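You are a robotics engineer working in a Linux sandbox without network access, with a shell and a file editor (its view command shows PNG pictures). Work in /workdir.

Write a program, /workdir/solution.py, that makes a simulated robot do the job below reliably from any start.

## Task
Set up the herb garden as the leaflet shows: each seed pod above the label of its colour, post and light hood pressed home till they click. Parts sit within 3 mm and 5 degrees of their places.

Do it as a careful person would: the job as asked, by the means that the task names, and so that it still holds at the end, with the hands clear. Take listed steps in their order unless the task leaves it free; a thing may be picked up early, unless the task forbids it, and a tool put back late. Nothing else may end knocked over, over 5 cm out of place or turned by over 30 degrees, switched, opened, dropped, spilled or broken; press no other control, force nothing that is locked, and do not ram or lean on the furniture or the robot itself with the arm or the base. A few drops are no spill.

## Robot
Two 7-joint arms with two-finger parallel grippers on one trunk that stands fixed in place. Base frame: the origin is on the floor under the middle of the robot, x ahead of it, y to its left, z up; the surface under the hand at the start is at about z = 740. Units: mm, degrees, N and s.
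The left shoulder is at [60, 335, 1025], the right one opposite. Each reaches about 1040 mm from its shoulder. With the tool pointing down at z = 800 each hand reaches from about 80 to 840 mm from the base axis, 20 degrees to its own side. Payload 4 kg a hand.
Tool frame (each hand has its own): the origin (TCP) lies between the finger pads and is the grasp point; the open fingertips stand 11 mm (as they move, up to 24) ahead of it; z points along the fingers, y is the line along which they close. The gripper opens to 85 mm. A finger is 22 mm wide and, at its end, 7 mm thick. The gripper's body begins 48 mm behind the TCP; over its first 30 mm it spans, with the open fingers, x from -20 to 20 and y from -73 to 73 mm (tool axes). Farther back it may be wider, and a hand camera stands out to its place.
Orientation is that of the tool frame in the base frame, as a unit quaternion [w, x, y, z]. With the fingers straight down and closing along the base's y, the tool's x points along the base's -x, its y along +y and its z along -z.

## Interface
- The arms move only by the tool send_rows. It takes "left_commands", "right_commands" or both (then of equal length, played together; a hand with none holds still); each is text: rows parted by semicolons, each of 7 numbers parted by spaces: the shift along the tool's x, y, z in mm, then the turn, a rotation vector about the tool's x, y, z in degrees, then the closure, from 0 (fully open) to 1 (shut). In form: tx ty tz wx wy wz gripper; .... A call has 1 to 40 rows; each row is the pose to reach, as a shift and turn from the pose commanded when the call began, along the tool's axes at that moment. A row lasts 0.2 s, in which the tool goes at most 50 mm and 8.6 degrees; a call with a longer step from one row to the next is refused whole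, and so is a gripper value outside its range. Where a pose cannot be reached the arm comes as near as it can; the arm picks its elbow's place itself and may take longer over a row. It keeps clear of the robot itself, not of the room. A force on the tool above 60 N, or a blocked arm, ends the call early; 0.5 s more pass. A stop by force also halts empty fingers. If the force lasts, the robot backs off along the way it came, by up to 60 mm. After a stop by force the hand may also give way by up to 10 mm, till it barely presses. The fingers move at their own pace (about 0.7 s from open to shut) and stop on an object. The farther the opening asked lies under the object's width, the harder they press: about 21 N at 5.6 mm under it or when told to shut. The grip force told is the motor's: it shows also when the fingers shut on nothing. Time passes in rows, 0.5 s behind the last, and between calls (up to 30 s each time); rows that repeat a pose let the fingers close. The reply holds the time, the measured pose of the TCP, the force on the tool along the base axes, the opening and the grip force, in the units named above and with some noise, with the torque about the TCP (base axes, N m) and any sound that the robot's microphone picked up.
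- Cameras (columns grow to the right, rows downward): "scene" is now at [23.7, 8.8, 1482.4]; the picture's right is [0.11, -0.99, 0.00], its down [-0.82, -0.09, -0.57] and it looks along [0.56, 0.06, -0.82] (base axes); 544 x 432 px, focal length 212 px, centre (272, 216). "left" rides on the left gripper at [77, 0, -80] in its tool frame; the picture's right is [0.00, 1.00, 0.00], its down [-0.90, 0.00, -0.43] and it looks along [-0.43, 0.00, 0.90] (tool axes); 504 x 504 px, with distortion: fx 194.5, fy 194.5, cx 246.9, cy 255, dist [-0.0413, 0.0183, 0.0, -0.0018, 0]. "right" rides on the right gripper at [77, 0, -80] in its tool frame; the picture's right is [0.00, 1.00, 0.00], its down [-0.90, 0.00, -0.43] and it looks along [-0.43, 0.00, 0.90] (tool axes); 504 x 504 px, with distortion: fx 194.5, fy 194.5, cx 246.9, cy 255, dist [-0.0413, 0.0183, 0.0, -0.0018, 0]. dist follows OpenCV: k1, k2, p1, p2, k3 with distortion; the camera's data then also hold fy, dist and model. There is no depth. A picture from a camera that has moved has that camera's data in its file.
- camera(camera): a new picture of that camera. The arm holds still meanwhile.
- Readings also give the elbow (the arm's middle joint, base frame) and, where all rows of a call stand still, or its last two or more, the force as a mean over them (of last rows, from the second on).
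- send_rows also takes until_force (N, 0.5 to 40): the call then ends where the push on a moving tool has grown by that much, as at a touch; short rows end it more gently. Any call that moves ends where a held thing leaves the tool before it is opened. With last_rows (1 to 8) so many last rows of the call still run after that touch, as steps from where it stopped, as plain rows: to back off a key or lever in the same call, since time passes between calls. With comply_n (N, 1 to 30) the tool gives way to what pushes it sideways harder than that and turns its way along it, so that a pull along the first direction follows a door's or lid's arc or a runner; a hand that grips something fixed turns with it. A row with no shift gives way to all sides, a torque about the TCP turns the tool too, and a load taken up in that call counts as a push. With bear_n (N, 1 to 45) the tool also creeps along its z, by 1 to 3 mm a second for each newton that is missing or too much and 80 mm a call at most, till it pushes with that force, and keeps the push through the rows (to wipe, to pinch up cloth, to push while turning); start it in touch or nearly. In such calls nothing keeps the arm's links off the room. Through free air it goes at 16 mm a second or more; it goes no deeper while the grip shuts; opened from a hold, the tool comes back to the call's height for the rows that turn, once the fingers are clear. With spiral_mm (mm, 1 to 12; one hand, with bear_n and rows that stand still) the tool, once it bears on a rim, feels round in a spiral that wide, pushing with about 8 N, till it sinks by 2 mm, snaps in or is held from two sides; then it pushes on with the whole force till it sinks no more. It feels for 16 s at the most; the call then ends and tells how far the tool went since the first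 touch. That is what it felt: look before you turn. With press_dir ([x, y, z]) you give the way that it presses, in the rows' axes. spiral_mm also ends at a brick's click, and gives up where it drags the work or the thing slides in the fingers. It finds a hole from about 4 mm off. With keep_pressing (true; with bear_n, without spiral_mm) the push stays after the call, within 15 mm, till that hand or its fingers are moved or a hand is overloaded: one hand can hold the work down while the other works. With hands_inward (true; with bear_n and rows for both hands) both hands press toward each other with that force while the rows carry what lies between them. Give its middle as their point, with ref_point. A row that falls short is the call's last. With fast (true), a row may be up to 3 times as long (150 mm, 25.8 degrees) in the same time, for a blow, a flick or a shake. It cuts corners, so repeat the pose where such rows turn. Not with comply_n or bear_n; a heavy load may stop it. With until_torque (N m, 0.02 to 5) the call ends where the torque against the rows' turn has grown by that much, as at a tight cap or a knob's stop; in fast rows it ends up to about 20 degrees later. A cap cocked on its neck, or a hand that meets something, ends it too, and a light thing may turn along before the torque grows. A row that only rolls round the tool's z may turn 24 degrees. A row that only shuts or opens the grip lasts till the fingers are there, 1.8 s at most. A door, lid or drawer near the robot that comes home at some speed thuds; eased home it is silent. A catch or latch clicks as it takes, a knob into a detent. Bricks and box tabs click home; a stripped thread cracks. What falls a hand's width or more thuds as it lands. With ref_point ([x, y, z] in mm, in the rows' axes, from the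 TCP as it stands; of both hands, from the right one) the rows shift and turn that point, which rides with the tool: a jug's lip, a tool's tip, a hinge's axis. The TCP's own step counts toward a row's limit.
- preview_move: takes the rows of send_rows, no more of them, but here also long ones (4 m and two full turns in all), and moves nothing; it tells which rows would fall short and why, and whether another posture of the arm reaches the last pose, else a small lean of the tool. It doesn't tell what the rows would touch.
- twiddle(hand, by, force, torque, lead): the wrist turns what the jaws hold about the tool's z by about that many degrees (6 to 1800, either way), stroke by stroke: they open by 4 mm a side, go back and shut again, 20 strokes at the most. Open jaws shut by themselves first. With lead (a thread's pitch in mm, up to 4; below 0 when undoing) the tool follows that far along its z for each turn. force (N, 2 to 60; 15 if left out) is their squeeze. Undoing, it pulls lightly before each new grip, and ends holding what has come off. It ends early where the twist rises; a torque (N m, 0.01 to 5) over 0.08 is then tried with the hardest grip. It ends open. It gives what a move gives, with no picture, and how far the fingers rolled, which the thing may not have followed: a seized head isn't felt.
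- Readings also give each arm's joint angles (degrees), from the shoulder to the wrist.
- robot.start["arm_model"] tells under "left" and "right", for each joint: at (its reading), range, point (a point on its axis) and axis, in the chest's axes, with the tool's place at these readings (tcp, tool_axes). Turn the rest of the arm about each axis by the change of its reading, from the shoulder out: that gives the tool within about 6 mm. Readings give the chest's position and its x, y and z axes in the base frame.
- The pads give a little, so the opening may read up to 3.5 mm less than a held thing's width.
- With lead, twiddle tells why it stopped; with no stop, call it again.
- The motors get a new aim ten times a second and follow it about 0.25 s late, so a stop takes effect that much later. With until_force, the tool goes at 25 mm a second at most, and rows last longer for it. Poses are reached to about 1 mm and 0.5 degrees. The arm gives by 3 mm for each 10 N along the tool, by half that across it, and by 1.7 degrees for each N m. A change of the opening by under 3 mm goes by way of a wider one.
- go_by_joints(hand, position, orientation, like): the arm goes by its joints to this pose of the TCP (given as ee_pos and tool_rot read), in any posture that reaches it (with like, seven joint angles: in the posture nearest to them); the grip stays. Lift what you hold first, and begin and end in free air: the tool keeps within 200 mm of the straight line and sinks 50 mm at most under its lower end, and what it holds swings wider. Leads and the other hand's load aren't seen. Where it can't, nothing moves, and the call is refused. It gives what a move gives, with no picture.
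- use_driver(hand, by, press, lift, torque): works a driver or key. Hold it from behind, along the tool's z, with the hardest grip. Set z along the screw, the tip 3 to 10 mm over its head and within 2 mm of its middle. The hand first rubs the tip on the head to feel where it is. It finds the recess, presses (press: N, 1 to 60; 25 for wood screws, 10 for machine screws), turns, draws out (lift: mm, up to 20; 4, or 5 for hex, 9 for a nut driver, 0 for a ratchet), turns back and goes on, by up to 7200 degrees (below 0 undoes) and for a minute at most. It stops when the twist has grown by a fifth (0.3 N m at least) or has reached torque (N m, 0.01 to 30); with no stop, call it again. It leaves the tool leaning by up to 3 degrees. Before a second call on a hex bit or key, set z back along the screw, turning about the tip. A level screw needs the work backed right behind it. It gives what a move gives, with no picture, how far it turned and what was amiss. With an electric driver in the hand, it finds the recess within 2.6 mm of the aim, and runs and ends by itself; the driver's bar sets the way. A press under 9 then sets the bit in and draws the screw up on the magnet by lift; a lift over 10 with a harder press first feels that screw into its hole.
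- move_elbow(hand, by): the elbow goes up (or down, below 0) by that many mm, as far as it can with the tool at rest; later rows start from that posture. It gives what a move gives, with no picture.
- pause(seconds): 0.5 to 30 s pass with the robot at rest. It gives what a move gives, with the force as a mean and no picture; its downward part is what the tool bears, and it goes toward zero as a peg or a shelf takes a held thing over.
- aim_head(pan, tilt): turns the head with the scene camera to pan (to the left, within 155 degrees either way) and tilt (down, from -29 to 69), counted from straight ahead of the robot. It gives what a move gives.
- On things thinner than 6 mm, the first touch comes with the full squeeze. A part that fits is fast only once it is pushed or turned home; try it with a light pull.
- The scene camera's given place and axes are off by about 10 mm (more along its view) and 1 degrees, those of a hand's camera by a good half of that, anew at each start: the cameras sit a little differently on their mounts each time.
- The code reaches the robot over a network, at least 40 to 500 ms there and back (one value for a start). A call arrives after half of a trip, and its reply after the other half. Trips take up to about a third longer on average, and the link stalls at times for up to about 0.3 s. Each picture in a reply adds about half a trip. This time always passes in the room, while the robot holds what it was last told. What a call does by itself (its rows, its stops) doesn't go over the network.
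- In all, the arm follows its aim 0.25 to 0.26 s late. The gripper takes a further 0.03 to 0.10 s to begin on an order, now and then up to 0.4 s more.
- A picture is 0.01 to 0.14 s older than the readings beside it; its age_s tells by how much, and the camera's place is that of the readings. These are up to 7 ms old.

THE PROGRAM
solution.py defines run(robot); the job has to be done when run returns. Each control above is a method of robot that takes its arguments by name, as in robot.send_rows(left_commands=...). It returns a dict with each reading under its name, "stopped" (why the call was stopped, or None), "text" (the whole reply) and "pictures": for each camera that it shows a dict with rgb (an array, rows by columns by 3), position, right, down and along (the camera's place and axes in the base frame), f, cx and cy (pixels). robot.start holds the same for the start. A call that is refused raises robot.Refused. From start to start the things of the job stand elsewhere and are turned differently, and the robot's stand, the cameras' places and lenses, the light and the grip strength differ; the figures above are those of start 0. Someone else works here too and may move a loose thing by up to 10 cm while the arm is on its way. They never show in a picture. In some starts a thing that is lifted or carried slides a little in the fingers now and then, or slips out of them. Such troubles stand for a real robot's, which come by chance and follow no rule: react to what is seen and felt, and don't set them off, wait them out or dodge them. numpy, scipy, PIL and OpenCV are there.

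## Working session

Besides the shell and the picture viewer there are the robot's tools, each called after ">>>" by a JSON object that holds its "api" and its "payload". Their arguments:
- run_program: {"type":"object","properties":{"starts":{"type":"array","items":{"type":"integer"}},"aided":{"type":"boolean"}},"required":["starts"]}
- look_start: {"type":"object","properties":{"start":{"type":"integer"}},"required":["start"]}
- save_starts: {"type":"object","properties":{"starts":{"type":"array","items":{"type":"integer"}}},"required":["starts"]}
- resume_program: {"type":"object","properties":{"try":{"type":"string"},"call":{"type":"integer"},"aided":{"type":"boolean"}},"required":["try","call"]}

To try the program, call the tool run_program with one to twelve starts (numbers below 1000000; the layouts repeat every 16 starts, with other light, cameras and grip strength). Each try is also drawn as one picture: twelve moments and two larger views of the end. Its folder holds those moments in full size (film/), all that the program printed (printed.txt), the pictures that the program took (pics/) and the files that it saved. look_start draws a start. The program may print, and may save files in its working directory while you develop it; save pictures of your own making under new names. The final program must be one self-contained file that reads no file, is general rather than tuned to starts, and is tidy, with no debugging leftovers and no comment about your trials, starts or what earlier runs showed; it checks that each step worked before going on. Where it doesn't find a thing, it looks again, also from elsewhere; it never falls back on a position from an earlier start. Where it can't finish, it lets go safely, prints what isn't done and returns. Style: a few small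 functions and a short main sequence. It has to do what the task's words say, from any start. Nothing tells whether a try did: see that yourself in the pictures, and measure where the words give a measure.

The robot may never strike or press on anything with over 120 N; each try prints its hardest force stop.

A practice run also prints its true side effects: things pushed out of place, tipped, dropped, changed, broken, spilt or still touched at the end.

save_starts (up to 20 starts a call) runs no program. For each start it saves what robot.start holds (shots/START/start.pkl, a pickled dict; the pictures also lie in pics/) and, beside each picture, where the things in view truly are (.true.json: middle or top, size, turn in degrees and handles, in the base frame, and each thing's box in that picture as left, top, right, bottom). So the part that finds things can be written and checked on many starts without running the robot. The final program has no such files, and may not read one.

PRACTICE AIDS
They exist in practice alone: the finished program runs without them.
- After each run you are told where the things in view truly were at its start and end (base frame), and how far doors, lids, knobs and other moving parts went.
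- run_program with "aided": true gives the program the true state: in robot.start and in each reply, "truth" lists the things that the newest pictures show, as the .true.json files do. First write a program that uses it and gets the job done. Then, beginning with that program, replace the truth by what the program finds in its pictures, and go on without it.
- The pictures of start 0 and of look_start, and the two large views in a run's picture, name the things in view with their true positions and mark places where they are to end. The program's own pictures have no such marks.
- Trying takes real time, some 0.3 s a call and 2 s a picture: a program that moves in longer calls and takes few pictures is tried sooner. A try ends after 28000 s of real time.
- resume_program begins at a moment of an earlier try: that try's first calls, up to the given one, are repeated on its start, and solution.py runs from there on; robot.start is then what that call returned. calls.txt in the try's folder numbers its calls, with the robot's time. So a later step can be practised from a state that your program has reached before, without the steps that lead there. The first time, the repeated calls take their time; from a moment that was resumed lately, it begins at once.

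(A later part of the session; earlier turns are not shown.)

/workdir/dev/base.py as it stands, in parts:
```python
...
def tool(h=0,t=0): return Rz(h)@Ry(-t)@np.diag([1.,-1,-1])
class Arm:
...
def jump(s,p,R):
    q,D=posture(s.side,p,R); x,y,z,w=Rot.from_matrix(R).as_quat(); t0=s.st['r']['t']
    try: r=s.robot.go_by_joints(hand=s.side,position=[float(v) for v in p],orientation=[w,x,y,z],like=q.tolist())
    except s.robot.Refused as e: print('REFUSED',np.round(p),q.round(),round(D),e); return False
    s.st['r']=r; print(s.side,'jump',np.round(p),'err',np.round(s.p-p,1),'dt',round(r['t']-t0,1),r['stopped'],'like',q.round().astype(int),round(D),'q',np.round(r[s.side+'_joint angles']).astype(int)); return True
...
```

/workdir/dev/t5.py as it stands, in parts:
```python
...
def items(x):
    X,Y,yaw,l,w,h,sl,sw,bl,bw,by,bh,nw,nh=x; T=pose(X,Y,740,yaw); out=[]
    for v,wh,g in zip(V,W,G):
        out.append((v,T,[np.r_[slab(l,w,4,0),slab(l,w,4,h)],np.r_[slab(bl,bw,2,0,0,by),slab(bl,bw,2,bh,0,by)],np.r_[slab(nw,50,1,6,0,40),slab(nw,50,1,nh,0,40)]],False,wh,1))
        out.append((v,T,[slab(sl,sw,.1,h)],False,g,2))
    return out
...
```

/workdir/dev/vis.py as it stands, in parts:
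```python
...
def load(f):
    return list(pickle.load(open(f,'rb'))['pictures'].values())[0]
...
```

```bash
cd /workdir; cat dev/fit.py; cat dev/mont.py; cat dev/lay.py; cat solution.py | tail -80
```

```text
from vis import *
from scipy.ndimage import gaussian_filter1d
def disc(r,z,x=0,y=0,n=48):
    t=np.linspace(0,2*np.pi,n,endpoint=False); return np.c_[x+r*np.cos(t),y+r*np.sin(t),np.full(n,z)]
def slab(l,w,r,z,x=0,y=0):
    d=disc(r,z,n=24); d=np.r_[d[0:7],d[6:13],d[12:19],d[18:],d[:1]]
    s=np.repeat([[1,1,0],[-1,1,0],[-1,-1,0],[1,-1,0]],7,0)
    return d+s*[l/2-r,w/2-r,0]+[x,y,0]
def pose(x,y,z,yaw=0,rx=0,ry=0):
    T=np.eye(4); T[:3,:3]=Rot.from_euler('zxy',[yaw,rx,ry],degrees=True).as_matrix(); T[:3,3]=x,y,z; return T
def app(T,P): return P@T[:3,:3].T+T[:3,3]
def outline(v,T,pieces,hole=False,step=2.):
    U=[v.project(app(T,p)).astype(np.float32) for p in pieces]
    H=[cv2.convexHull(u,returnPoints=False)[:,0] for u in U]
    Ps,Ns=[],[]
    for k,(p,u,h) in enumerate(zip(pieces,U,H)):
        h=np.r_[h,h[:1]]; s=np.r_[0,np.cumsum(np.linalg.norm(np.diff(u[h],axis=0),axis=1))]
        t=np.arange(step/2,s[-1],step)
        at=lambda t:np.stack([np.interp(t%s[-1],s,p[h,i]) for i in range(3)],1)
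        P=at(t); d=v.project(app(T,at(t+.7)))-v.project(app(T,at(t-.7))); N=np.c_[d[:,1],-d[:,0]]; N/=np.linalg.norm(N,axis=1)[:,None]+1e-9
        q=v.project(app(T,P)); ok=np.ones(len(P),bool)
        for j in range(len(pieces)):
            if j!=k:
                hull=U[j][H[j]]; dist=np.array([cv2.pointPolygonTest(hull,tuple(map(float,a)),True) for a in q])
                ok&=(dist>0) if hole else (dist<-.3)
        Ps.append(P[ok]); Ns.append(N[ok])
    return np.vstack(Ps),np.vstack(Ns)
def find_edges(img,q,N,reach):
    t=np.arange(-reach-1.5,reach+1.51,.25); S=(q[:,None]+t[None,:,None]*N[:,None]).astype(np.float32)
    prof=cv2.remap(img,S[...,0],S[...,1],cv2.INTER_CUBIC,borderMode=cv2.BORDER_REPLICATE)
    g=-gaussian_filter1d(prof,2.5,axis=1,order=1,mode='nearest')[:,5:-5]*4; t=t[5:-5]
    i=g[:,1:-1].argmax(1)+1; r=np.arange(len(g)); a,b,c=g[r,i-1],g[r,i],g[r,i+1]
    ok=(b>a)&(b>c)&(q>3).all(1)&(q<np.array(img.shape[::-1])-4).all(1)
    off=t[i]+.25*np.where(ok,(a-c)/(2*(a-2*b+c)-1e-12),0)
    return q+off[:,None]*N,np.where(ok,b,0)
def gfit(items,x0,reaches=(6,3,2,2),verbose=True,fs=.3):
    """items(x)-> list of (view,T,pieces,hole,img,thr); geometry may depend on x"""
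    x=np.array(x0,float)
    for reach in reaches:
        obs=[]
        for (v,T,pieces,hole,img,thr) in items(x):
            P,N=outline(v,T,pieces,hole)
            if not len(P): obs.append(None); continue
            e,s=find_edges(img,v.project(app(T,P)),N,reach); ok=s>thr
            # express P as combination of vertices so that it follows the geometry
            allp=np.vstack(pieces); 
            d=np.linalg.norm(P[:,None]-allp[None],axis=2); 
            obs.append((P[ok],N[ok],e[ok],d.argmin(1)[ok],allp))
        def f(x):
            out=[]
            for it,o in zip(items(x),obs):
                if o is None: continue
                P,N,e,i,allp=o; P=P+(np.vstack(it[2])-allp)[i]
                out.append(((it[0].project(app(it[1],P))-e)*N).sum(1))
            return np.concatenate(out)
        x0=x.copy()
        S=least_squares(lambda x:np.r_[f(x),.02*(x-x0)],x,loss='cauchy',f_scale=max(fs,reach/4 if reach>2 else fs),diff_step=None,x_scale=1.0,max_nfev=15); x=S.x
    r=f(x); sd=np.sqrt(np.diag(np.linalg.inv(S.jac.T@S.jac)))*1.5*np.median(abs(r))
    if verbose: print('n',len(r),'med',np.median(abs(r)).round(3),'\n x',x.round(2),'\n sd',sd.round(2))
    return x
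def draw(items,scale=5,pad=15):
    ims={}
    for (v,T,pieces,hole,img,thr) in items:
        P,N=outline(v,T,pieces,hole); ims.setdefault(id(v.pic),[v,[]])[1].append(v.project(app(T,P)))
    out=[]
    for v,q in ims.values():
        q=np.vstack(q); lo=np.maximum(q.min(0)-pad,0).astype(int); hi=np.minimum(q.max(0)+pad,503).astype(int)
        c=v.rgb[lo[1]:hi[1],lo[0]:hi[0]]; s=scale*100/max(c.shape[:2])
        im=cv2.resize(np.clip(c*1.3,0,255).astype(np.uint8),None,fx=s,fy=s,interpolation=cv2.INTER_CUBIC)
        for a in (q-lo+.5)*s-.5: cv2.circle(im,tuple(np.round(a).astype(int)),1,(255,0,255),-1)
        W=np.zeros((int(scale*100)+2,int(scale*100)+2,3),np.uint8); W[:im.shape[0],:im.shape[1]]=im; out.append(W)
    return out
def sheet(ims,f,cols=3):
    while len(ims)%cols: ims.append(ims[0]*0)
    cv2.imwrite(f,np.vstack([np.hstack(ims[i:i+cols]) for i in range(0,len(ims),cols)])[...,::-1])
import sys,pickle,numpy as np
from PIL import Image
def load(f):
    if f.endswith('.pkl'):
        r=pickle.load(open(f,'rb')); return Image.fromarray(list(r['pictures'].values())[0]['rgb'])
    return Image.open(f).convert('RGB')
out,cols,scale,crop=sys.argv[1],int(sys.argv[2]),float(sys.argv[3]),sys.argv[4]
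ims=[]
for f in sys.argv[5:]:
    im=load(f)
    if 'r' in crop: im=im.rotate(180)
    c=crop.replace('r','')
    if c!='-': im=im.crop(tuple(map(int,c.split(','))))
    ims.append(im.resize((int(im.width*scale),int(im.height*scale)),Image.LANCZOS))
w=max(i.width for i in ims);h=max(i.height for i in ims)
W=Image.new('RGB',(w*cols,h*((len(ims)+cols-1)//cols)))
for i,im in enumerate(ims): W.paste(im,((i%cols)*w,(i//cols)*h))
W.save(out)
import json,pickle
for s in range(16):
    T={}
    for c in ('scene','right','left'):
        for t in json.load(open(f'shots/{s}/pics/000_{c}.true.json'))['things']:
            T[(t['name'],tuple(t['centre']))]=t
    d=pickle.load(open(f'shots/{s}/start.pkl','rb'))
    print('==',s,d['left_ee_pos'],d['right_ee_pos'],d['head pan, tilt'],len(T))
    out=[]
    for (n,c),t in sorted(T.items()):
        if n in('herb garden tank','planting deck','lamp post','grow light hood'):
            out.append(f"{n.split()[-1]}{[int(x) for x in c]}y{int(t['yaw'])} s{[int(x) for x in t['size']]}")
    print('  ',' '.join(out))
    print('  ',' '.join(f"{n[:3]}{[int(x) for x in c[:2]]}" for (n,c),t in sorted(T.items()) if n not in('herb garden tank','planting deck','lamp post','grow light hood')).replace(', ',','))
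    @property
    def p(s): return np.array(s.st['r'][s.side+'_ee_pos'],float)
    @property
    def R(s):
        w,x,y,z=s.st['r'][s.side+'_tool_rot']; return Rot.from_quat([x,y,z,w]).as_matrix()
    @property
    def F(s): return np.array(s.st['r'][s.side+'_ft_force'],float)
    @property
    def w(s): return s.st['r'][s.side+'_grip_width']
    def rows(s,rows,**k):
        r=s.robot.send_rows(**{s.side+'_commands':';'.join(' '.join('%.3f'%v for v in x) for x in rows)},**k)
        s.st['r']=r; return r
    def go(s,p,R=None,g=None,step=40,hold=1,**k):
        if g is not None: s.g=g
        R0=s.R; R=R0 if R is None else R
        d=R0.T@(np.array(p,float)-s.p); w=Rot.from_matrix(R0.T@R).as_rotvec(degrees=True)
        n=int(max(np.linalg.norm(d)/step,np.linalg.norm(w)/8,0))+1
        r=s.rows([np.r_[d*min(i,n)/n,w*min(i,n)/n,s.g] for i in range(1,n+1+hold)],**k)
        print(s.side,'go',np.round(p,1),'err',np.round(s.p-p,1),np.round(Rot.from_matrix(s.R@R.T).as_rotvec(degrees=True),1),r['stopped'],'F',s.F,'w',s.w,r[s.side+'_grip_force'],'q',np.round(r[s.side+'_joint angles']).astype(int), [l for l in r['text'].split('\n') if 'sound' in l.lower() or 'click' in l.lower()] or '')
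        return r
    def grip(s,g):
        s.g=g; r=s.rows([[0,0,0,0,0,0,g]]); print('grip',g,s.w,r[s.side+'_grip_force'],s.F); return r
    def look(s,at,dist,h,t,name):
        R=tool(h,t); a=R@[-.431,0,.902]
        s.go(np.array(at)-dist*a-R@[77,0,-80],R,hold=2); return s.shot(name)
    def shot(s,name,cam=None):
        r=s.robot.camera(camera=cam or s.side); r=dict(r); r['readings']={k:v for k,v in s.st['r'].items() if k not in('pictures','truth')}
        pickle.dump(r,open(name+'.pkl','wb')); return r
def posture(side,p,R):
    s=1 if side=='right' else -1
    d=np.array(p,float)-309.5*R[:,2]-[60,-s*335,1025]; D=np.linalg.norm(d)
    az=np.degrees(np.arctan2(d[1],d[0])); Dc=min(D,735)
    q2=np.degrees(np.arccos(d[2]/D)-np.arccos((421**2+Dc*Dc-314.4**2)/(2*421*Dc)))
    q4=np.degrees(np.arccos((Dc*Dc-421**2-314.4**2)/(2*421*314.4)))
    a,q6,c=Rot.from_matrix(Ry(-q2-q4)@Rz(-az)@R@Rz(180)).as_euler('ZYZ',degrees=True)
    return np.array([s*az,q2,0,q4,-s*a,q6,-s*c]),D
def jump(s,p,R):
    q,D=posture(s.side,p,R); x,y,z,w=Rot.from_matrix(R).as_quat(); t0=s.st['r']['t']
    try: r=s.robot.go_by_joints(hand=s.side,position=[float(v) for v in p],orientation=[w,x,y,z],like=q.tolist())
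    except s.robot.Refused as e: print('REFUSED',np.round(p),q.round(),round(D),e); return False
    s.st['r']=r; print(s.side,'jump',np.round(p),'err',np.round(s.p-p,1),'dt',round(r['t']-t0,1),r['stopped'],'like',q.round().astype(int),round(D),'q',np.round(r[s.side+'_joint angles']).astype(int)); return True
Arm.jump=jump
def view(s,c,h,t,name):
    R=tool(h,t)
    if s.jump(np.array(c)-R@[77,0,-80],R): s.shot(name)
Arm.view=view
def V(a): return np.array([np.cos(np.radians(a)),np.sin(np.radians(a)),0])
def tip(w): return 11+np.sqrt(57.15**2-(w/2-4.9)**2)-43.05
Z=np.array([0,0,1.])
def truth(r,*names):
    print('   TRUTH',[(t['name'][:8],t['centre'],t['yaw'],t['tilt']) for t in r['truth'] if any(n in t['name'] for n in names) and t['centre'][2]>770])
def carry(A,name,G,h,t,w,G2,h2,above,force=4,depth=3,lift=110,look=''):
    R1,R2=tool(h,t),tool(h2,t); p=G-(tip(w)-9)*R1[:,2]; p2=G2-(tip(w)-9)*R2[:,2]
    A.jump(np.r_[p[:2],max(p[2]+lift,930)],R1); A.go(p+50*Z,R1,g=1-(w+18)/85); A.shot(name+'_0'); A.go(p+50*Z,R1); A.go(p,R1,step=15); A.grip(1); A.shot(name+'_1')
    top=max(p[2]+lift,p2[2]+above+30)
    A.go(np.r_[p[:2],top],R1,step=20); A.go(np.r_[p2[:2],top],R2,step=30); A.go(p2+(above+25)*Z,R2,step=20); A.shot(name+'_2')
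    A.go(p2+above*Z,R2); A.go(p2+above*Z,R2); A.shot(name+'_3')
    r=A.go(p2-depth*Z,R2,step=3,until_force=force)
    if force>10: print(r['text'])
    truth(A.shot(name+'_4'),look)
    A.grip(1-(w+14)/85); A.go(A.p+60*Z,R2,step=20); truth(A.shot(name+'_5'),look)
def run(robot):
    st={'r':robot.start}
    L,R=Arm(robot,'left',st),Arm(robot,'right',st)
    u,n=V(-83),V(7); C=np.array([548.1,16.8,0])
    import time; t0=time.time()
    R.g=.6; R.go(R.p+[-20,-30,30]); R.grip(0); R.jump([330,-380,1030],tool(0,0))
    B=np.array([631.9,420.2,0])+68.5*V(106)
    L.jump([450,350,1030],tool(0,0))
    G=B+753*Z; R1=tool(106,10); R2=tool(7,10); G2=C+68*n+[.5,0,940+13]
    a=tip(44)-9; p=G-a*R1[:,2]; p2=G2-a*R2[:,2]
    L.jump(np.r_[p[:2],930],R1); L.go(p+60*Z,R1,g=.25); L.shot('hood_0'); L.go(p+60*Z,R1); L.go(p,R1,step=15); L.grip(1); L.shot('hood_1')
    L.go(np.r_[p[:2],1030],R1,step=20); L.jump(np.r_[p2[:2],1030],R2); L.shot('hood_2'); L.go(p2+8*Z,R2); L.go(p2+8*Z,R2); L.shot('hood_3')
    for k in (4,8,12,16,20,24,28):
        r=L.go(L.p-(8 if k==4 else 4)*Z,None,step=3,until_force=35); print([l for l in r['text'].split('\n') if 'heard' in l], r['left_torque'])
        if L.F[2]>30: break
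    truth(L.shot('hood_4'),'hood','post'); L.grip(.3); L.go(L.p+70*Z); truth(L.shot('hood_5'),'hood','post')
    L.grip(0); L.jump([500,200,1030],tool(0,0))
    L.view([430,17,1000],0,50,'end0'); L.view([440,17,930],0,80,'end1')
    L.jump([330,380,1030],tool(0,0)); L.shot('scene','scene')
```

View /workdir/start0/pics/000_scene.png

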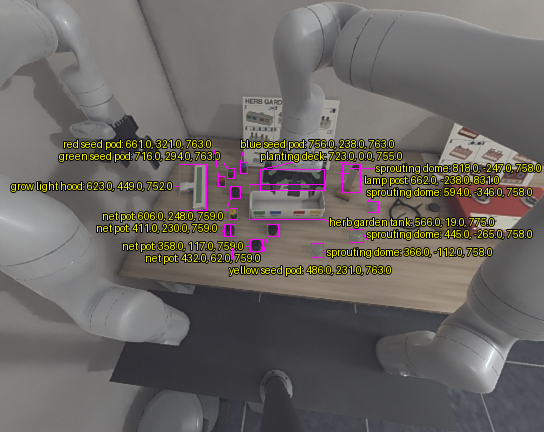

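```bash
cd /workdir; python3 dev/lay.py; ls runs/006_start0 | head -100 | tr '\n' ' '; python3 dev/mont.py dev/a.png 4 0.9 - runs/005_start0/cL{0,2,4,6}.pkl runs/005_start0/cR{0,2,4,6}.pkl
```

```text
== 0 [442.8, 452.9, 1053.6] [376.2, 6.3, 1068.8] [6.4, 55.5] 16
   hood[623, 449, 752]y16 s[260, 112, 24] tank[566, 19, 775]y-83 s[300, 136, 70] post[662, -238, 831]y-112 s[28, 18, 170] deck[723, 0, 755]y-90 s[300, 100, 30]
   blu[756,238] gre[716,294] net[358,117] net[411,230] net[432,62] net[606,248] red[661,321] spr[366,-112] spr[445,-265] spr[594,-346] spr[818,-247] yel[486,231]
== 1 [501.3, 376.7, 1063.0] [376.1, -6.7, 1066.8] [13.1, 52.3] 16
   hood[656, 491, 752]y5 s[260, 112, 24] tank[466, 40, 775]y-1 s[300, 136, 70] post[688, -159, 831]y-82 s[28, 18, 170] deck[773, 50, 755]y-90 s[300, 100, 30]
   blu[589,156] gre[952,389] net[487,258] net[640,274] net[660,378] net[837,417] red[742,326] spr[399,-220] spr[515,-77] spr[567,-238] spr[616,-79] yel[661,132]
== 2 [522.3, 500.9, 1050.5] [375.9, -11.9, 1047.9] [10.6, 57.7] 16
   hood[562, 496, 752]y37 s[260, 112, 24] tank[403, -12, 775]y-20 s[300, 136, 70] post[696, -203, 831]y-97 s[28, 18, 170] deck[723, 0, 755]y-90 s[300, 100, 30]
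   blu[698,212] gre[622,206] net[415,146] net[562,155] net[579,277] net[777,296] red[696,267] spr[482,-287] spr[518,-171] spr[601,-300] spr[719,-354] yel[362,266]
== 3 [404.3, 525.9, 1093.4] [371.5, 58.2, 997.8] [14.4, 55.3] 16
   hood[795, 549, 752]y-23 s[260, 112, 24] tank[416, 145, 775]y6 s[300, 136, 70] post[693, -215, 831]y-97 s[28, 18, 170] deck[661, -3, 755]y-97 s[300, 100, 30]
   blu[823,354] gre[744,302] net[367,352] net[429,280] net[584,363] net[733,226] red[735,413] spr[500,-211] spr[533,0] spr[571,-202] spr[774,-214] yel[556,426]
== 4 [467.0, 498.4, 1064.1] [375.6, -20.2, 1040.9] [9.0, 54.5] 16
   hood[572, 466, 752]y-32 s[260, 112, 24] tank[430, 30, 775]y-68 s[300, 136, 70] post[683, -222, 831]y-113 s[28, 18, 170] deck[718, 0, 755]y-89 s[300, 100, 30]
   blu[705,310] gre[723,258] net[425,240] net[520,272] net[639,251] net[841,287] red[618,9] spr[454,-207] spr[482,-332] spr[557,-213] spr[709,-307] yel[766,348]
== 5 [470.7, 353.3, 1023.6] [375.4, -25.8, 1030.5] [10.1, 53.1] 16
   hood[681, 479, 752]y29 s[260, 112, 24] tank[573, -5, 775]y-88 s[300, 136, 70] post[693, -227, 831]y-109 s[28, 18, 170] deck[723, 0, 755]y-90 s[300, 100, 30]
   blu[657,213] gre[543,222] net[365,208] net[418,35] net[444,106] net[719,288] red[841,251] spr[396,-33] spr[408,-157] spr[467,-253] spr[798,-353] yel[740,193]
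== 6 [473.8, 402.9, 1098.5] [454.9, -67.9, 1096.4] [6.8, 52.9] 16
   hood[603, 471, 752]y9 s[260, 112, 24] tank[568, -21, 775]y-91 s[300, 136, 70] post[654, -233, 831]y-74 s[28, 18, 170] deck[735, 79, 755]y-90 s[300, 100, 30]
   blu[551,191] gre[552,270] net[441,43] net[452,149] net[611,353] net[807,295] red[650,224] spr[393,-331] spr[429,-110] spr[451,-197] spr[814,-330] yel[681,306]
== 7 [518.0, 442.9, 1010.0] [375.7, -21.7, 1104.2] [6.4, 52.4] 16
   hood[637, 400, 752]y-8 s[260, 112, 24] tank[566, -50, 775]y-90 s[300, 136, 70] post[779, -305, 831]y-77 s[28, 18, 170] deck[710, -41, 755]y-89 s[300, 100, 30]
   blu[665,281] gre[667,169] net[388,27] net[413,227] net[449,132] net[742,223] red[759,295] spr[416,-43] spr[421,-308] spr[440,-178] spr[650,-341] yel[565,282]
== 8 [406.7, 425.2, 1105.7] [536.4, -85.6, 1012.8] [9.0, 50.6] 16
   hood[685, 476, 752]y167 s[260, 112, 24] tank[512, 18, 775]y172 s[300, 136, 70] post[684, -262, 831]y-65 s[28, 18, 170] deck[768, -25, 755]y-86 s[300, 100, 30]
   blu[796,164] gre[725,306] net[531,259] net[579,194] net[660,193] net[662,325] red[781,311] spr[508,-138] spr[549,-364] spr[591,-180] spr[810,-274] yel[424,258]
== 9 [474.6, 514.3, 1021.2] [537.8, -77.6, 1007.4] [4.9, 59.3] 16
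   hood[643, 446, 752]y-20 s[260, 112, 24] tank[566, 0, 775]y-90 s[300, 136, 70] post[579, -313, 831]y-89 s[28, 18, 170] deck[717, 26, 755]y87 s[300, 100, 30]
   blu[802,241] gre[544,239] net[386,368] net[426,204] net[668,301] net[741,285] red[400,273] spr[359,-17] spr[497,-260] spr[686,-317] spr[713,-203] yel[659,230]
== 10 [503.4, 454.9, 1015.8] [372.4, -52.7, 1044.1] [9.8, 54.5] 16
   hood[571, 452, 752]y48 s[260, 112, 24] tank[486, 14, 775]y-132 s[300, 136, 70] post[686, -215, 831]y-66 s[28, 18, 170] deck[711, 10, 755]y-91 s[300, 100, 30]
   blu[386,212] gre[649,210] net[359,276] net[509,252] net[572,210] net[725,224] red[665,279] spr[452,-227] spr[564,-249] spr[568,-365] spr[718,-305] yel[805,358]
== 11 [495.8, 565.9, 1040.9] [372.7, 50.0, 974.6] [17.2, 47.5] 16
   hood[558, 543, 752]y-14 s[260, 112, 24] tank[625, 34, 775]y-89 s[300, 136, 70] post[770, -245, 831]y-69 s[28, 18, 170] deck[765, 26, 755]y-89 s[300, 100, 30]
   blu[771,351] gre[869,387] net[446,174] net[461,80] net[617,339] net[769,291] red[397,396] spr[392,-259] spr[465,1] spr[480,-120] spr[688,-218] yel[504,305]
== 12 [482.6, 400.1, 1060.1] [375.0, 28.9, 1018.3] [15.4, 44.5] 16
   hood[517, 518, 752]y6 s[260, 112, 24] tank[628, 36, 775]y-87 s[300, 136, 70] post[777, -192, 831]y-91 s[28, 18, 170] deck[773, 50, 755]y-90 s[300, 100, 30]
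   blu[742,236] gre[569,350] net[437,200] net[503,288] net[622,246] net[684,250] red[496,181] spr[409,-217] spr[467,117] spr[483,9] spr[563,-187] yel[792,439]
== 13 [508.0, 415.4, 1055.4] [376.2, 7.6, 1004.2] [4.3, 54.0] 16
   hood[573, 453, 752]y2 s[260, 112, 24] tank[548, -8, 775]y-92 s[300, 136, 70] post[695, -180, 831]y-84 s[28, 18, 170] deck[713, 43, 755]y84 s[300, 100, 30]
   blu[674,359] gre[797,236] net[390,23] net[417,128] net[429,345] net[579,226] red[347,78] spr[387,-127] spr[411,-276] spr[603,-255] spr[774,-338] yel[498,258]
== 14 [513.2, 468.9, 997.5] [374.7, 32.1, 1072.8] [12.1, 53.1] 16
   hood[596, 494, 752]y-153 s[260, 112, 24] tank[564, 83, 775]y-89 s[300, 136, 70] post[659, -259, 831]y-118 s[28, 18, 170] deck[716, 65, 755]y-92 s[300, 100, 30]
   blu[834,391] gre[434,175] net[369,218] net[434,93] net[548,317] net[768,343] red[680,313] spr[365,-5] spr[455,-305] spr[634,-161] spr[757,-214] yel[849,309]
== 15 [502.3, 375.6, 1020.4] [451.1, -89.3, 1097.0] [8.0, 54.7] 16
   hood[528, 453, 752]y52 s[260, 112, 24] tank[476, -108, 775]y21 s[300, 136, 70] post[702, -239, 831]y-85 s[28, 18, 170] deck[714, 58, 755]y-90 s[300, 100, 30]
   blu[351,176] gre[695,242] net[368,115] net[418,239] net[610,168] net[832,314] red[546,213] spr[383,-387] spr[436,-302] spr[532,-367] spr[701,-362] yel[701,334]
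calls.txt deck_0.pkl deck_1.pkl deck_2.pkl deck_3.pkl deck_4.pkl deck_5.pkl dome0_0.pkl dome0_1.pkl dome0_2.pkl dome0_3.pkl dome0_4.pkl dome0_5.pkl dome1_0.pkl dome1_1.pkl dome1_2.pkl dome1_3.pkl dome1_4.pkl dome1_5.pkl dome2_0.pkl dome2_1.pkl dome2_2.pkl dome2_3.pkl dome2_4.pkl dome2_5.pkl dome3_0.pkl dome3_1.pkl dome3_2.pkl dome3_3.pkl dome3_4.pkl dome3_5.pkl film film.png pics pod0_0.pkl pod0_1.pkl pod0_2.pkl pod0_3.pkl pod0_4.pkl pod0_5.pkl pod1_0.pkl pod1_1.pkl pod1_2.pkl pod1_3.pkl pod1_4.pkl pod1_5.pkl pod2_0.pkl pod2_1.pkl pod2_2.pkl pod2_3.pkl pod2_4.pkl pod2_5.pkl pod3_0.pkl pod3_1.pkl pod3_2.pkl pod3_3.pkl pod3_4.pkl pod3_5.pkl post_0.pkl post_1.pkl post_2.pkl post_3.pkl post_4.pkl post_5.pkl pot0_0.pkl pot0_1.pkl pot0_2.pkl pot0_3.pkl pot0_4.pkl pot0_5.pkl pot1_0.pkl pot1_1.pkl pot1_2.pkl pot1_3.pkl pot1_4.pkl pot1_5.pkl pot2_0.pkl pot2_1.pkl pot2_2.pkl pot2_3.pkl pot2_4.pkl pot2_5.pkl pot3_0.pkl pot3_1.pkl pot3_2.pkl pot3_3.pkl pot3_4.pkl pot3_5.pkl printed.txt solution.py 
```

View /workdir/dev/a.png

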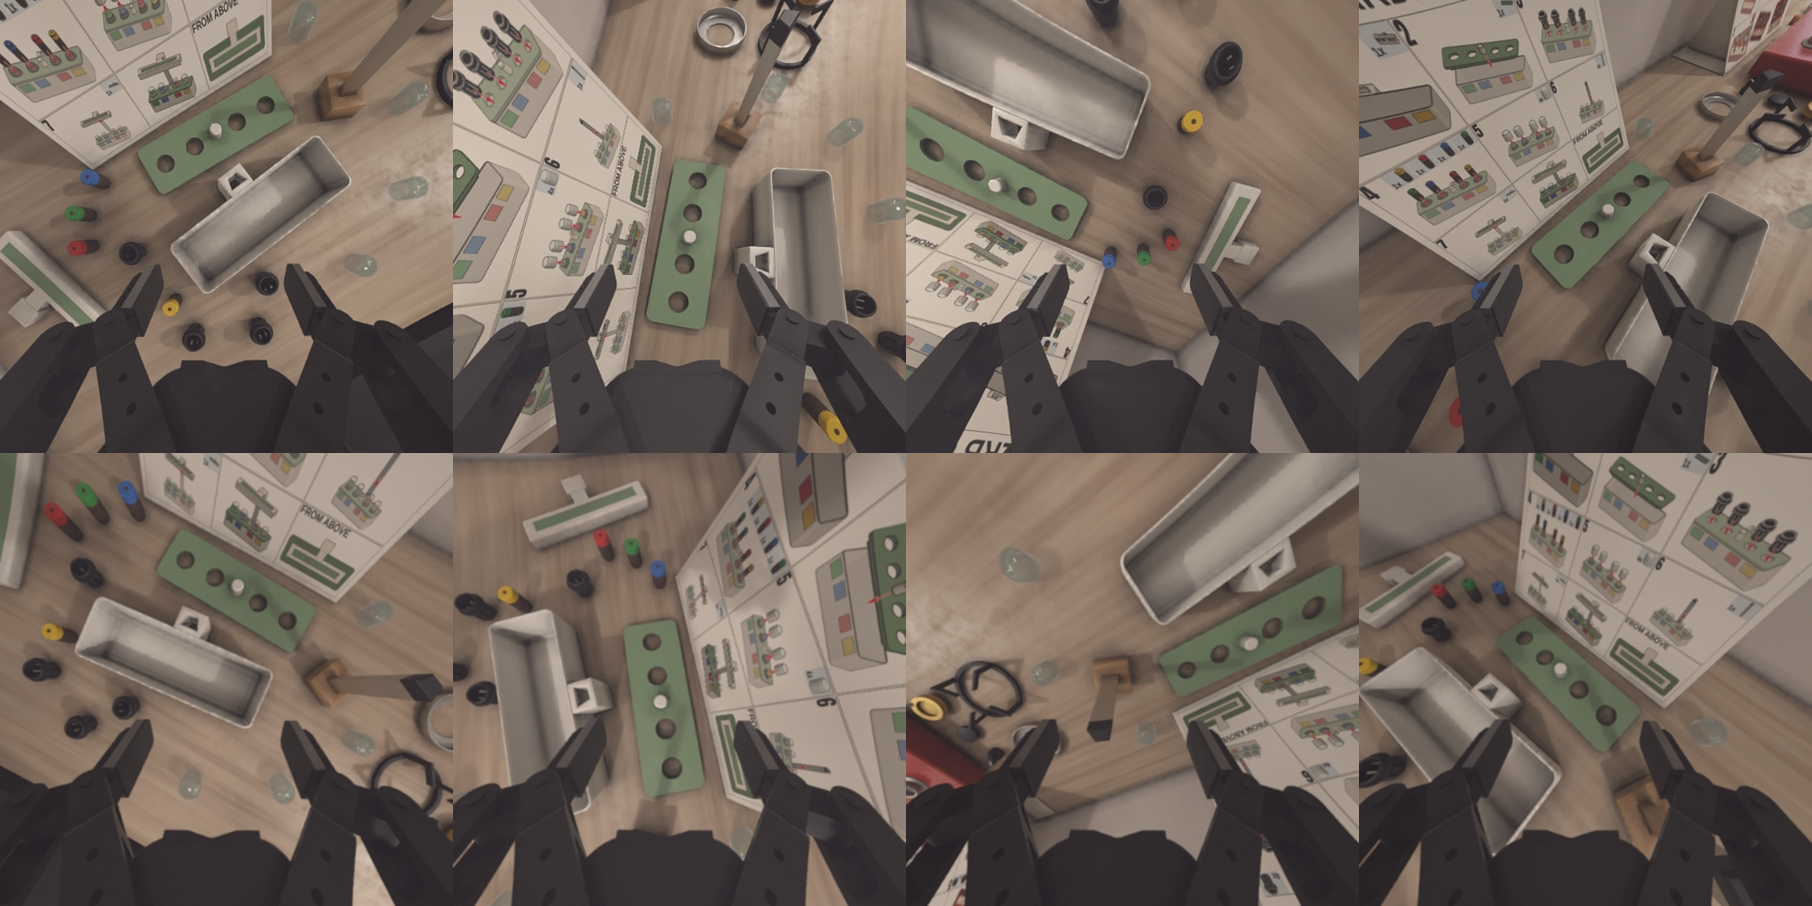

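```bash
cd /workdir; python3 dev/mont.py dev/b.png 6 0.62 - runs/006_start0/{deck,pot0,pod0,dome0,post}_{0,1,2,3,4,5}.pkl
```

```text
(no output)
```

View /workdir/dev/b.png

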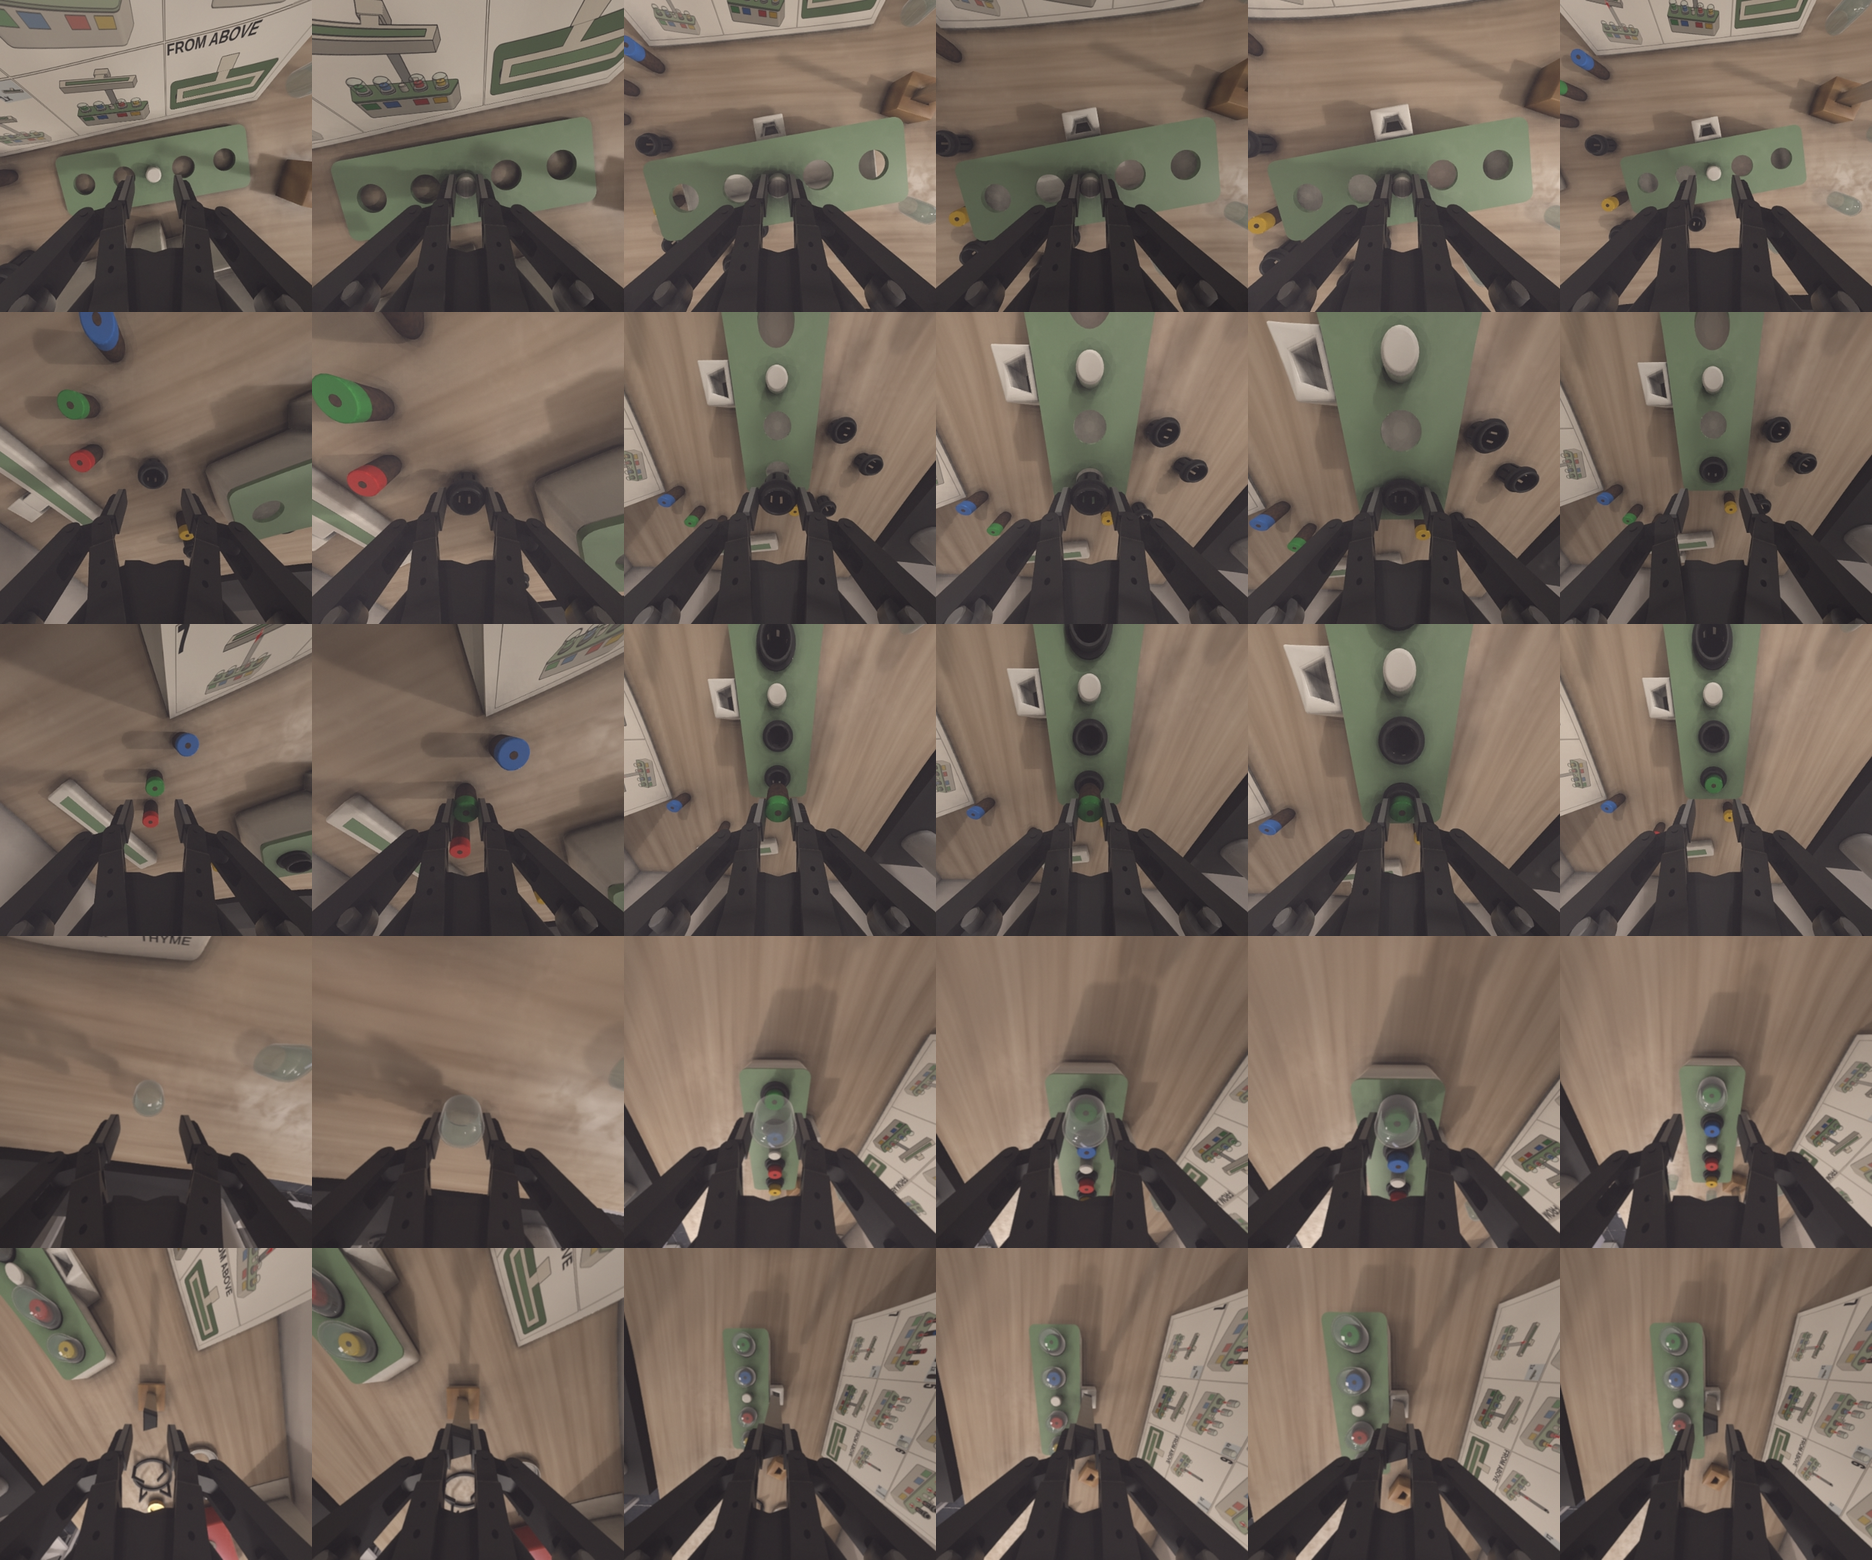

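```bash
cd /workdir; ls runs/006_start0/pics | head -8; cat runs/006_start0/pics/$(ls runs/006_start0/pics | grep json | sed -n 5p); python3 - <<'E'
import pickle,json,glob,collections
d=pickle.load(open('shots/0/start.pkl','rb'))
for s in('left','right'):
    m=d['arm_model'][s]
    print(s,[ (j['at'],j['range']) for j in m['joints']] if 'joints' in m else m)
Z=collections.defaultdict(set)
for f in glob.glob('shots/*/pics/000_scene.true.json'):
    for t in json.load(open(f))['things']: Z[t['name']].add(t['centre'][2])
print(dict(Z))
r=pickle.load(open('runs/006_start0/pot0_2.pkl','rb')); print(r.keys()); print(r['truth'][:3]); print({k:v for k,v in r['pictures']['left'].items() if k!='rgb'}); print(r['readings']['text'])
print(set(tuple(pickle.load(open(f,'rb'))['chest position']) for f in glob.glob('shots/*/start.pkl')))
E
df -h /workdir | tail -1
```

```text
000_left.json
000_left.png
000_right.json
000_right.png
000_scene.json
000_scene.png
007_left.json
007_left.png
{"position": [763.0, -4.1, 878.8], "right": [-0.17, -0.9854, 0.0072], "down": [-0.9808, 0.1699, 0.0959], "along": [-0.0957, 0.0092, -0.9953], "f": 194.5, "cx": 246.9, "cy": 255.0, "fy": 194.5, "dist": [-0.0413, 0.0183, 0.0, -0.0018, 0], "model": "radial", "age_s": 0.025}left {'at': [4.56, 13.66, 29.02, 90.76, -6.75, 77.31, -154.77], 'range': [[-175.0, 175.0], [-126.0, 126.0], [-175.0, 175.0], [2.0, 145.0], [-175.0, 175.0], [-117.0, 117.0], [-175.0, 175.0]], 'point': [[60.0, 330.0, -128.4], [60.4, 335.4, 0.0], [110.5, 337.8, 204.4], [162.6, 328.0, 408.1], [349.0, 409.0, 361.6], [442.6, 452.9, 338.4], [442.7, 452.7, 170.9]], 'axis': [[0.0, 0.0, -1.0], [0.0795, 0.9968, 0.0], [0.2355, -0.0188, 0.9717], [-0.4003, 0.9092, 0.1146], [0.8824, 0.4162, -0.2195], [-0.4266, 0.9045, -0.0001], [0.0001, 0.0, -1.0]], 'slides':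 [False, False, False, False, False, False, False], 'tcp': [442.7, 452.7, 28.9], 'tool_axes': [[-1.0, -0.0004, -0.0001], [-0.0004, 1.0, 0.0], [0.0001, 0.0, -1.0]]}
right {'at': [48.74, 20.76, 3.24, 76.51, -1.16, 82.76, 134.45], 'range': [[-175.0, 175.0], [-126.0, 126.0], [-175.0, 175.0], [2.0, 145.0], [-175.0, 175.0], [-117.0, 117.0], [-175.0, 175.0]], 'point': [[60.0, -330.0, -128.4], [64.0, -333.5, 0.0], [118.0, -281.7, 196.7], [162.6, -221.2, 393.3], [302.8, -69.1, 367.0], [376.3, 6.1, 353.6], [376.1, 6.2, 186.2]], 'axis': [[0.0, 0.0, 1.0], [-0.7517, 0.6595, 0.0], [-0.2337, -0.2664, -0.9351], [-0.7157, 0.6981, -0.02], [-0.6945, -0.7084, 0.1259], [-0.7141, 0.7001, 0.0], [-0.0001, -0.0001, 1.0]], 'slides': [False, False, False, False, False, False, False], 'tcp': [376.2, 6.2, 44.1], 'tool_axes': [[-1.0, -0.0003, -0.0001], [-0.0003, 1.0, 0.0001], [0.0001, 0.0001, -1.0]]}
{'herb garden tank': {775.0}, 'planting deck': {755.0}, 'net pot': {759.0}, 'green seed pod': {763.0}, 'sprouting dome': {758.0}, 'blue seed pod': {763.0}, 'red seed pod': {763.0}, 'yellow seed pod': {763.0}, 'lamp post': {831.0}, 'grow light hood': {752.0}}
dict_keys(['stopped', 'text', 'taken', 'truth', 'pictures', 'readings'])
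[{'name': 'herb garden tank', 'centre': [566.0, 19.0, 775.0], 'size': [300.0, 136.0, 70.0], 'yaw': -83.0, 'tilt': 0, 'foot_top_z': [740.0, 810.0]}, {'name': 'planting deck', 'centre': [548.0, 17.0, 819.0], 'size': [300.0, 100.0, 30.0], 'yaw': -83.0, 'tilt': 0, 'foot_top_z': [804.0, 834.0]}, {'name': 'net pot', 'centre': [534.0, 127.0, 865.0], 'size': [40.0, 40.0, 39.0], 'yaw': 66.0, 'tilt': 0, 'foot_top_z': [845.0, 884.0]}]
{'position': array([543.4,  52.4, 970.8]), 'right': array([-9.929e-01, -1.186e-01, -8.000e-04]), 'down': array([-0.1075,  0.8978,  0.4272]), 'along': array([-0.0499,  0.4243, -0.9042]), 'f': 194.5, 'cx': 246.9, 'cy': 255.0, 'fy': 194.5, 'dist': array([-0.0413,  0.0183,  0.    , -0.0018,  0.    ]), 'model': 'radial', 'age_s': 0.051}
t: 55.3
left_ee_pos: [534.4, 127.1, 891.8]
left_tool_rot: [0.001, 0.748, -0.664, 0.001]
left_ft_force: [-0.6, -0.1, -1.0]
left_torque: [0.03, 0.03, 0.04]
left_grip_width: 42.4
left_grip_force: 21.1
left_joint angles: [12.1, 37.6, -18.2, 84.9, 12.7, 59.4, 50.0]
left_elbow: [310.7, 282.2, 1358.4]
right_ee_pos: [330.0, -380.2, 1029.9]
right_tool_rot: [-0.001, 1.0, 0.003, 0.001]
right_ft_force: [-0.1, -0.5, 0.0]
right_torque: [0.01, 0.01, -0.02]
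right_grip_width: 85.3
right_grip_force: 0.1
right_joint angles: [-8.7, -3.0, 2.1, 112.7, 0.0, 70.3, 11.1]
right_elbow: [37.4, -330.6, 1443.0]
left joints allow a turn about the tool's z of: [160.0, -280.0]
chest position: [0.0, -0.0, 1024.7]
chest axes: [[1.0, 0.0, 0.0], [0.0, 1.0, 0.0], [0.0, 0.0, 1.0]]
head pan, tilt: [6.4, 55.5]
{(-0.2, 0.0, 1024.8), (0.0, 0.0, 1024.7), (-0.1, -0.0, 1024.8), (0.0, 0.1, 1024.8), (-0.0, 0.0, 1024.9), (0.1, 0.0, 1024.7), (0.1, 0.1, 1024.8), (-0.0, -0.1, 1025.0), (0.0, 0.1, 1024.7), (-0.2, -0.2, 1024.8), (-0.1, 0.1, 1024.8), (0.1, -0.0, 1024.9), (-0.0, -0.1, 1024.6), (-0.2, -0.1, 1024.6), (-0.0, -0.1, 1024.8), (0.1, -0.1, 1025.0), (0.1, 0.1, 1024.7), (0.1, 0.2, 1024.6), (-0.2, -0.1, 1024.8), (-0.1, -0.1, 1024.8), (0.1, -0.2, 1024.9), (0.0, -0.0, 1024.6), (0.1, 0.2, 1024.8), (0.0, -0.1, 1024.7), (0.0, -0.0, 1024.8), (-0.0, -0.1, 1024.9), (0.1, -0.1, 1024.7), (0.2, 0.2, 1024.7), (0.1, 0.0, 1024.8)}
/dev/vda        252G  1.7G   80G   3% /
```

```bash
cd /workdir; cp solution.py dev/explore007.py; cat dev/base.py > solution.py; cat >> solution.py <<'E'
import time
def run(robot):
    st={'r':robot.start}
    L,R=Arm(robot,'left',st),Arm(robot,'right',st)
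    log=[dict(pictures={k:v},truth=robot.start['truth']) for k,v in robot.start['pictures'].items() if k!='scene']
    for A,views in ((R,[(520,-40,40,10),(640,-270,-5,20),(400,-300,-20,5)]),(L,[(520,100,-50,10),(700,330,5,25),(560,400,70,10),(380,250,-10,5)])):
        for x,y,h,t in views:
            if A.jump([x,y,1000],tool(h,t)):
                r=dict(robot.camera(camera=A.side)); r['readings']={k:v for k,v in st['r'].items() if k not in('pictures','truth')}; log.append(r)
    log.append(dict(robot.camera(camera='scene')))
    pickle.dump(log,open('survey.pkl','wb')); print('wall',time.time())
E
```

```text
(no output)
```

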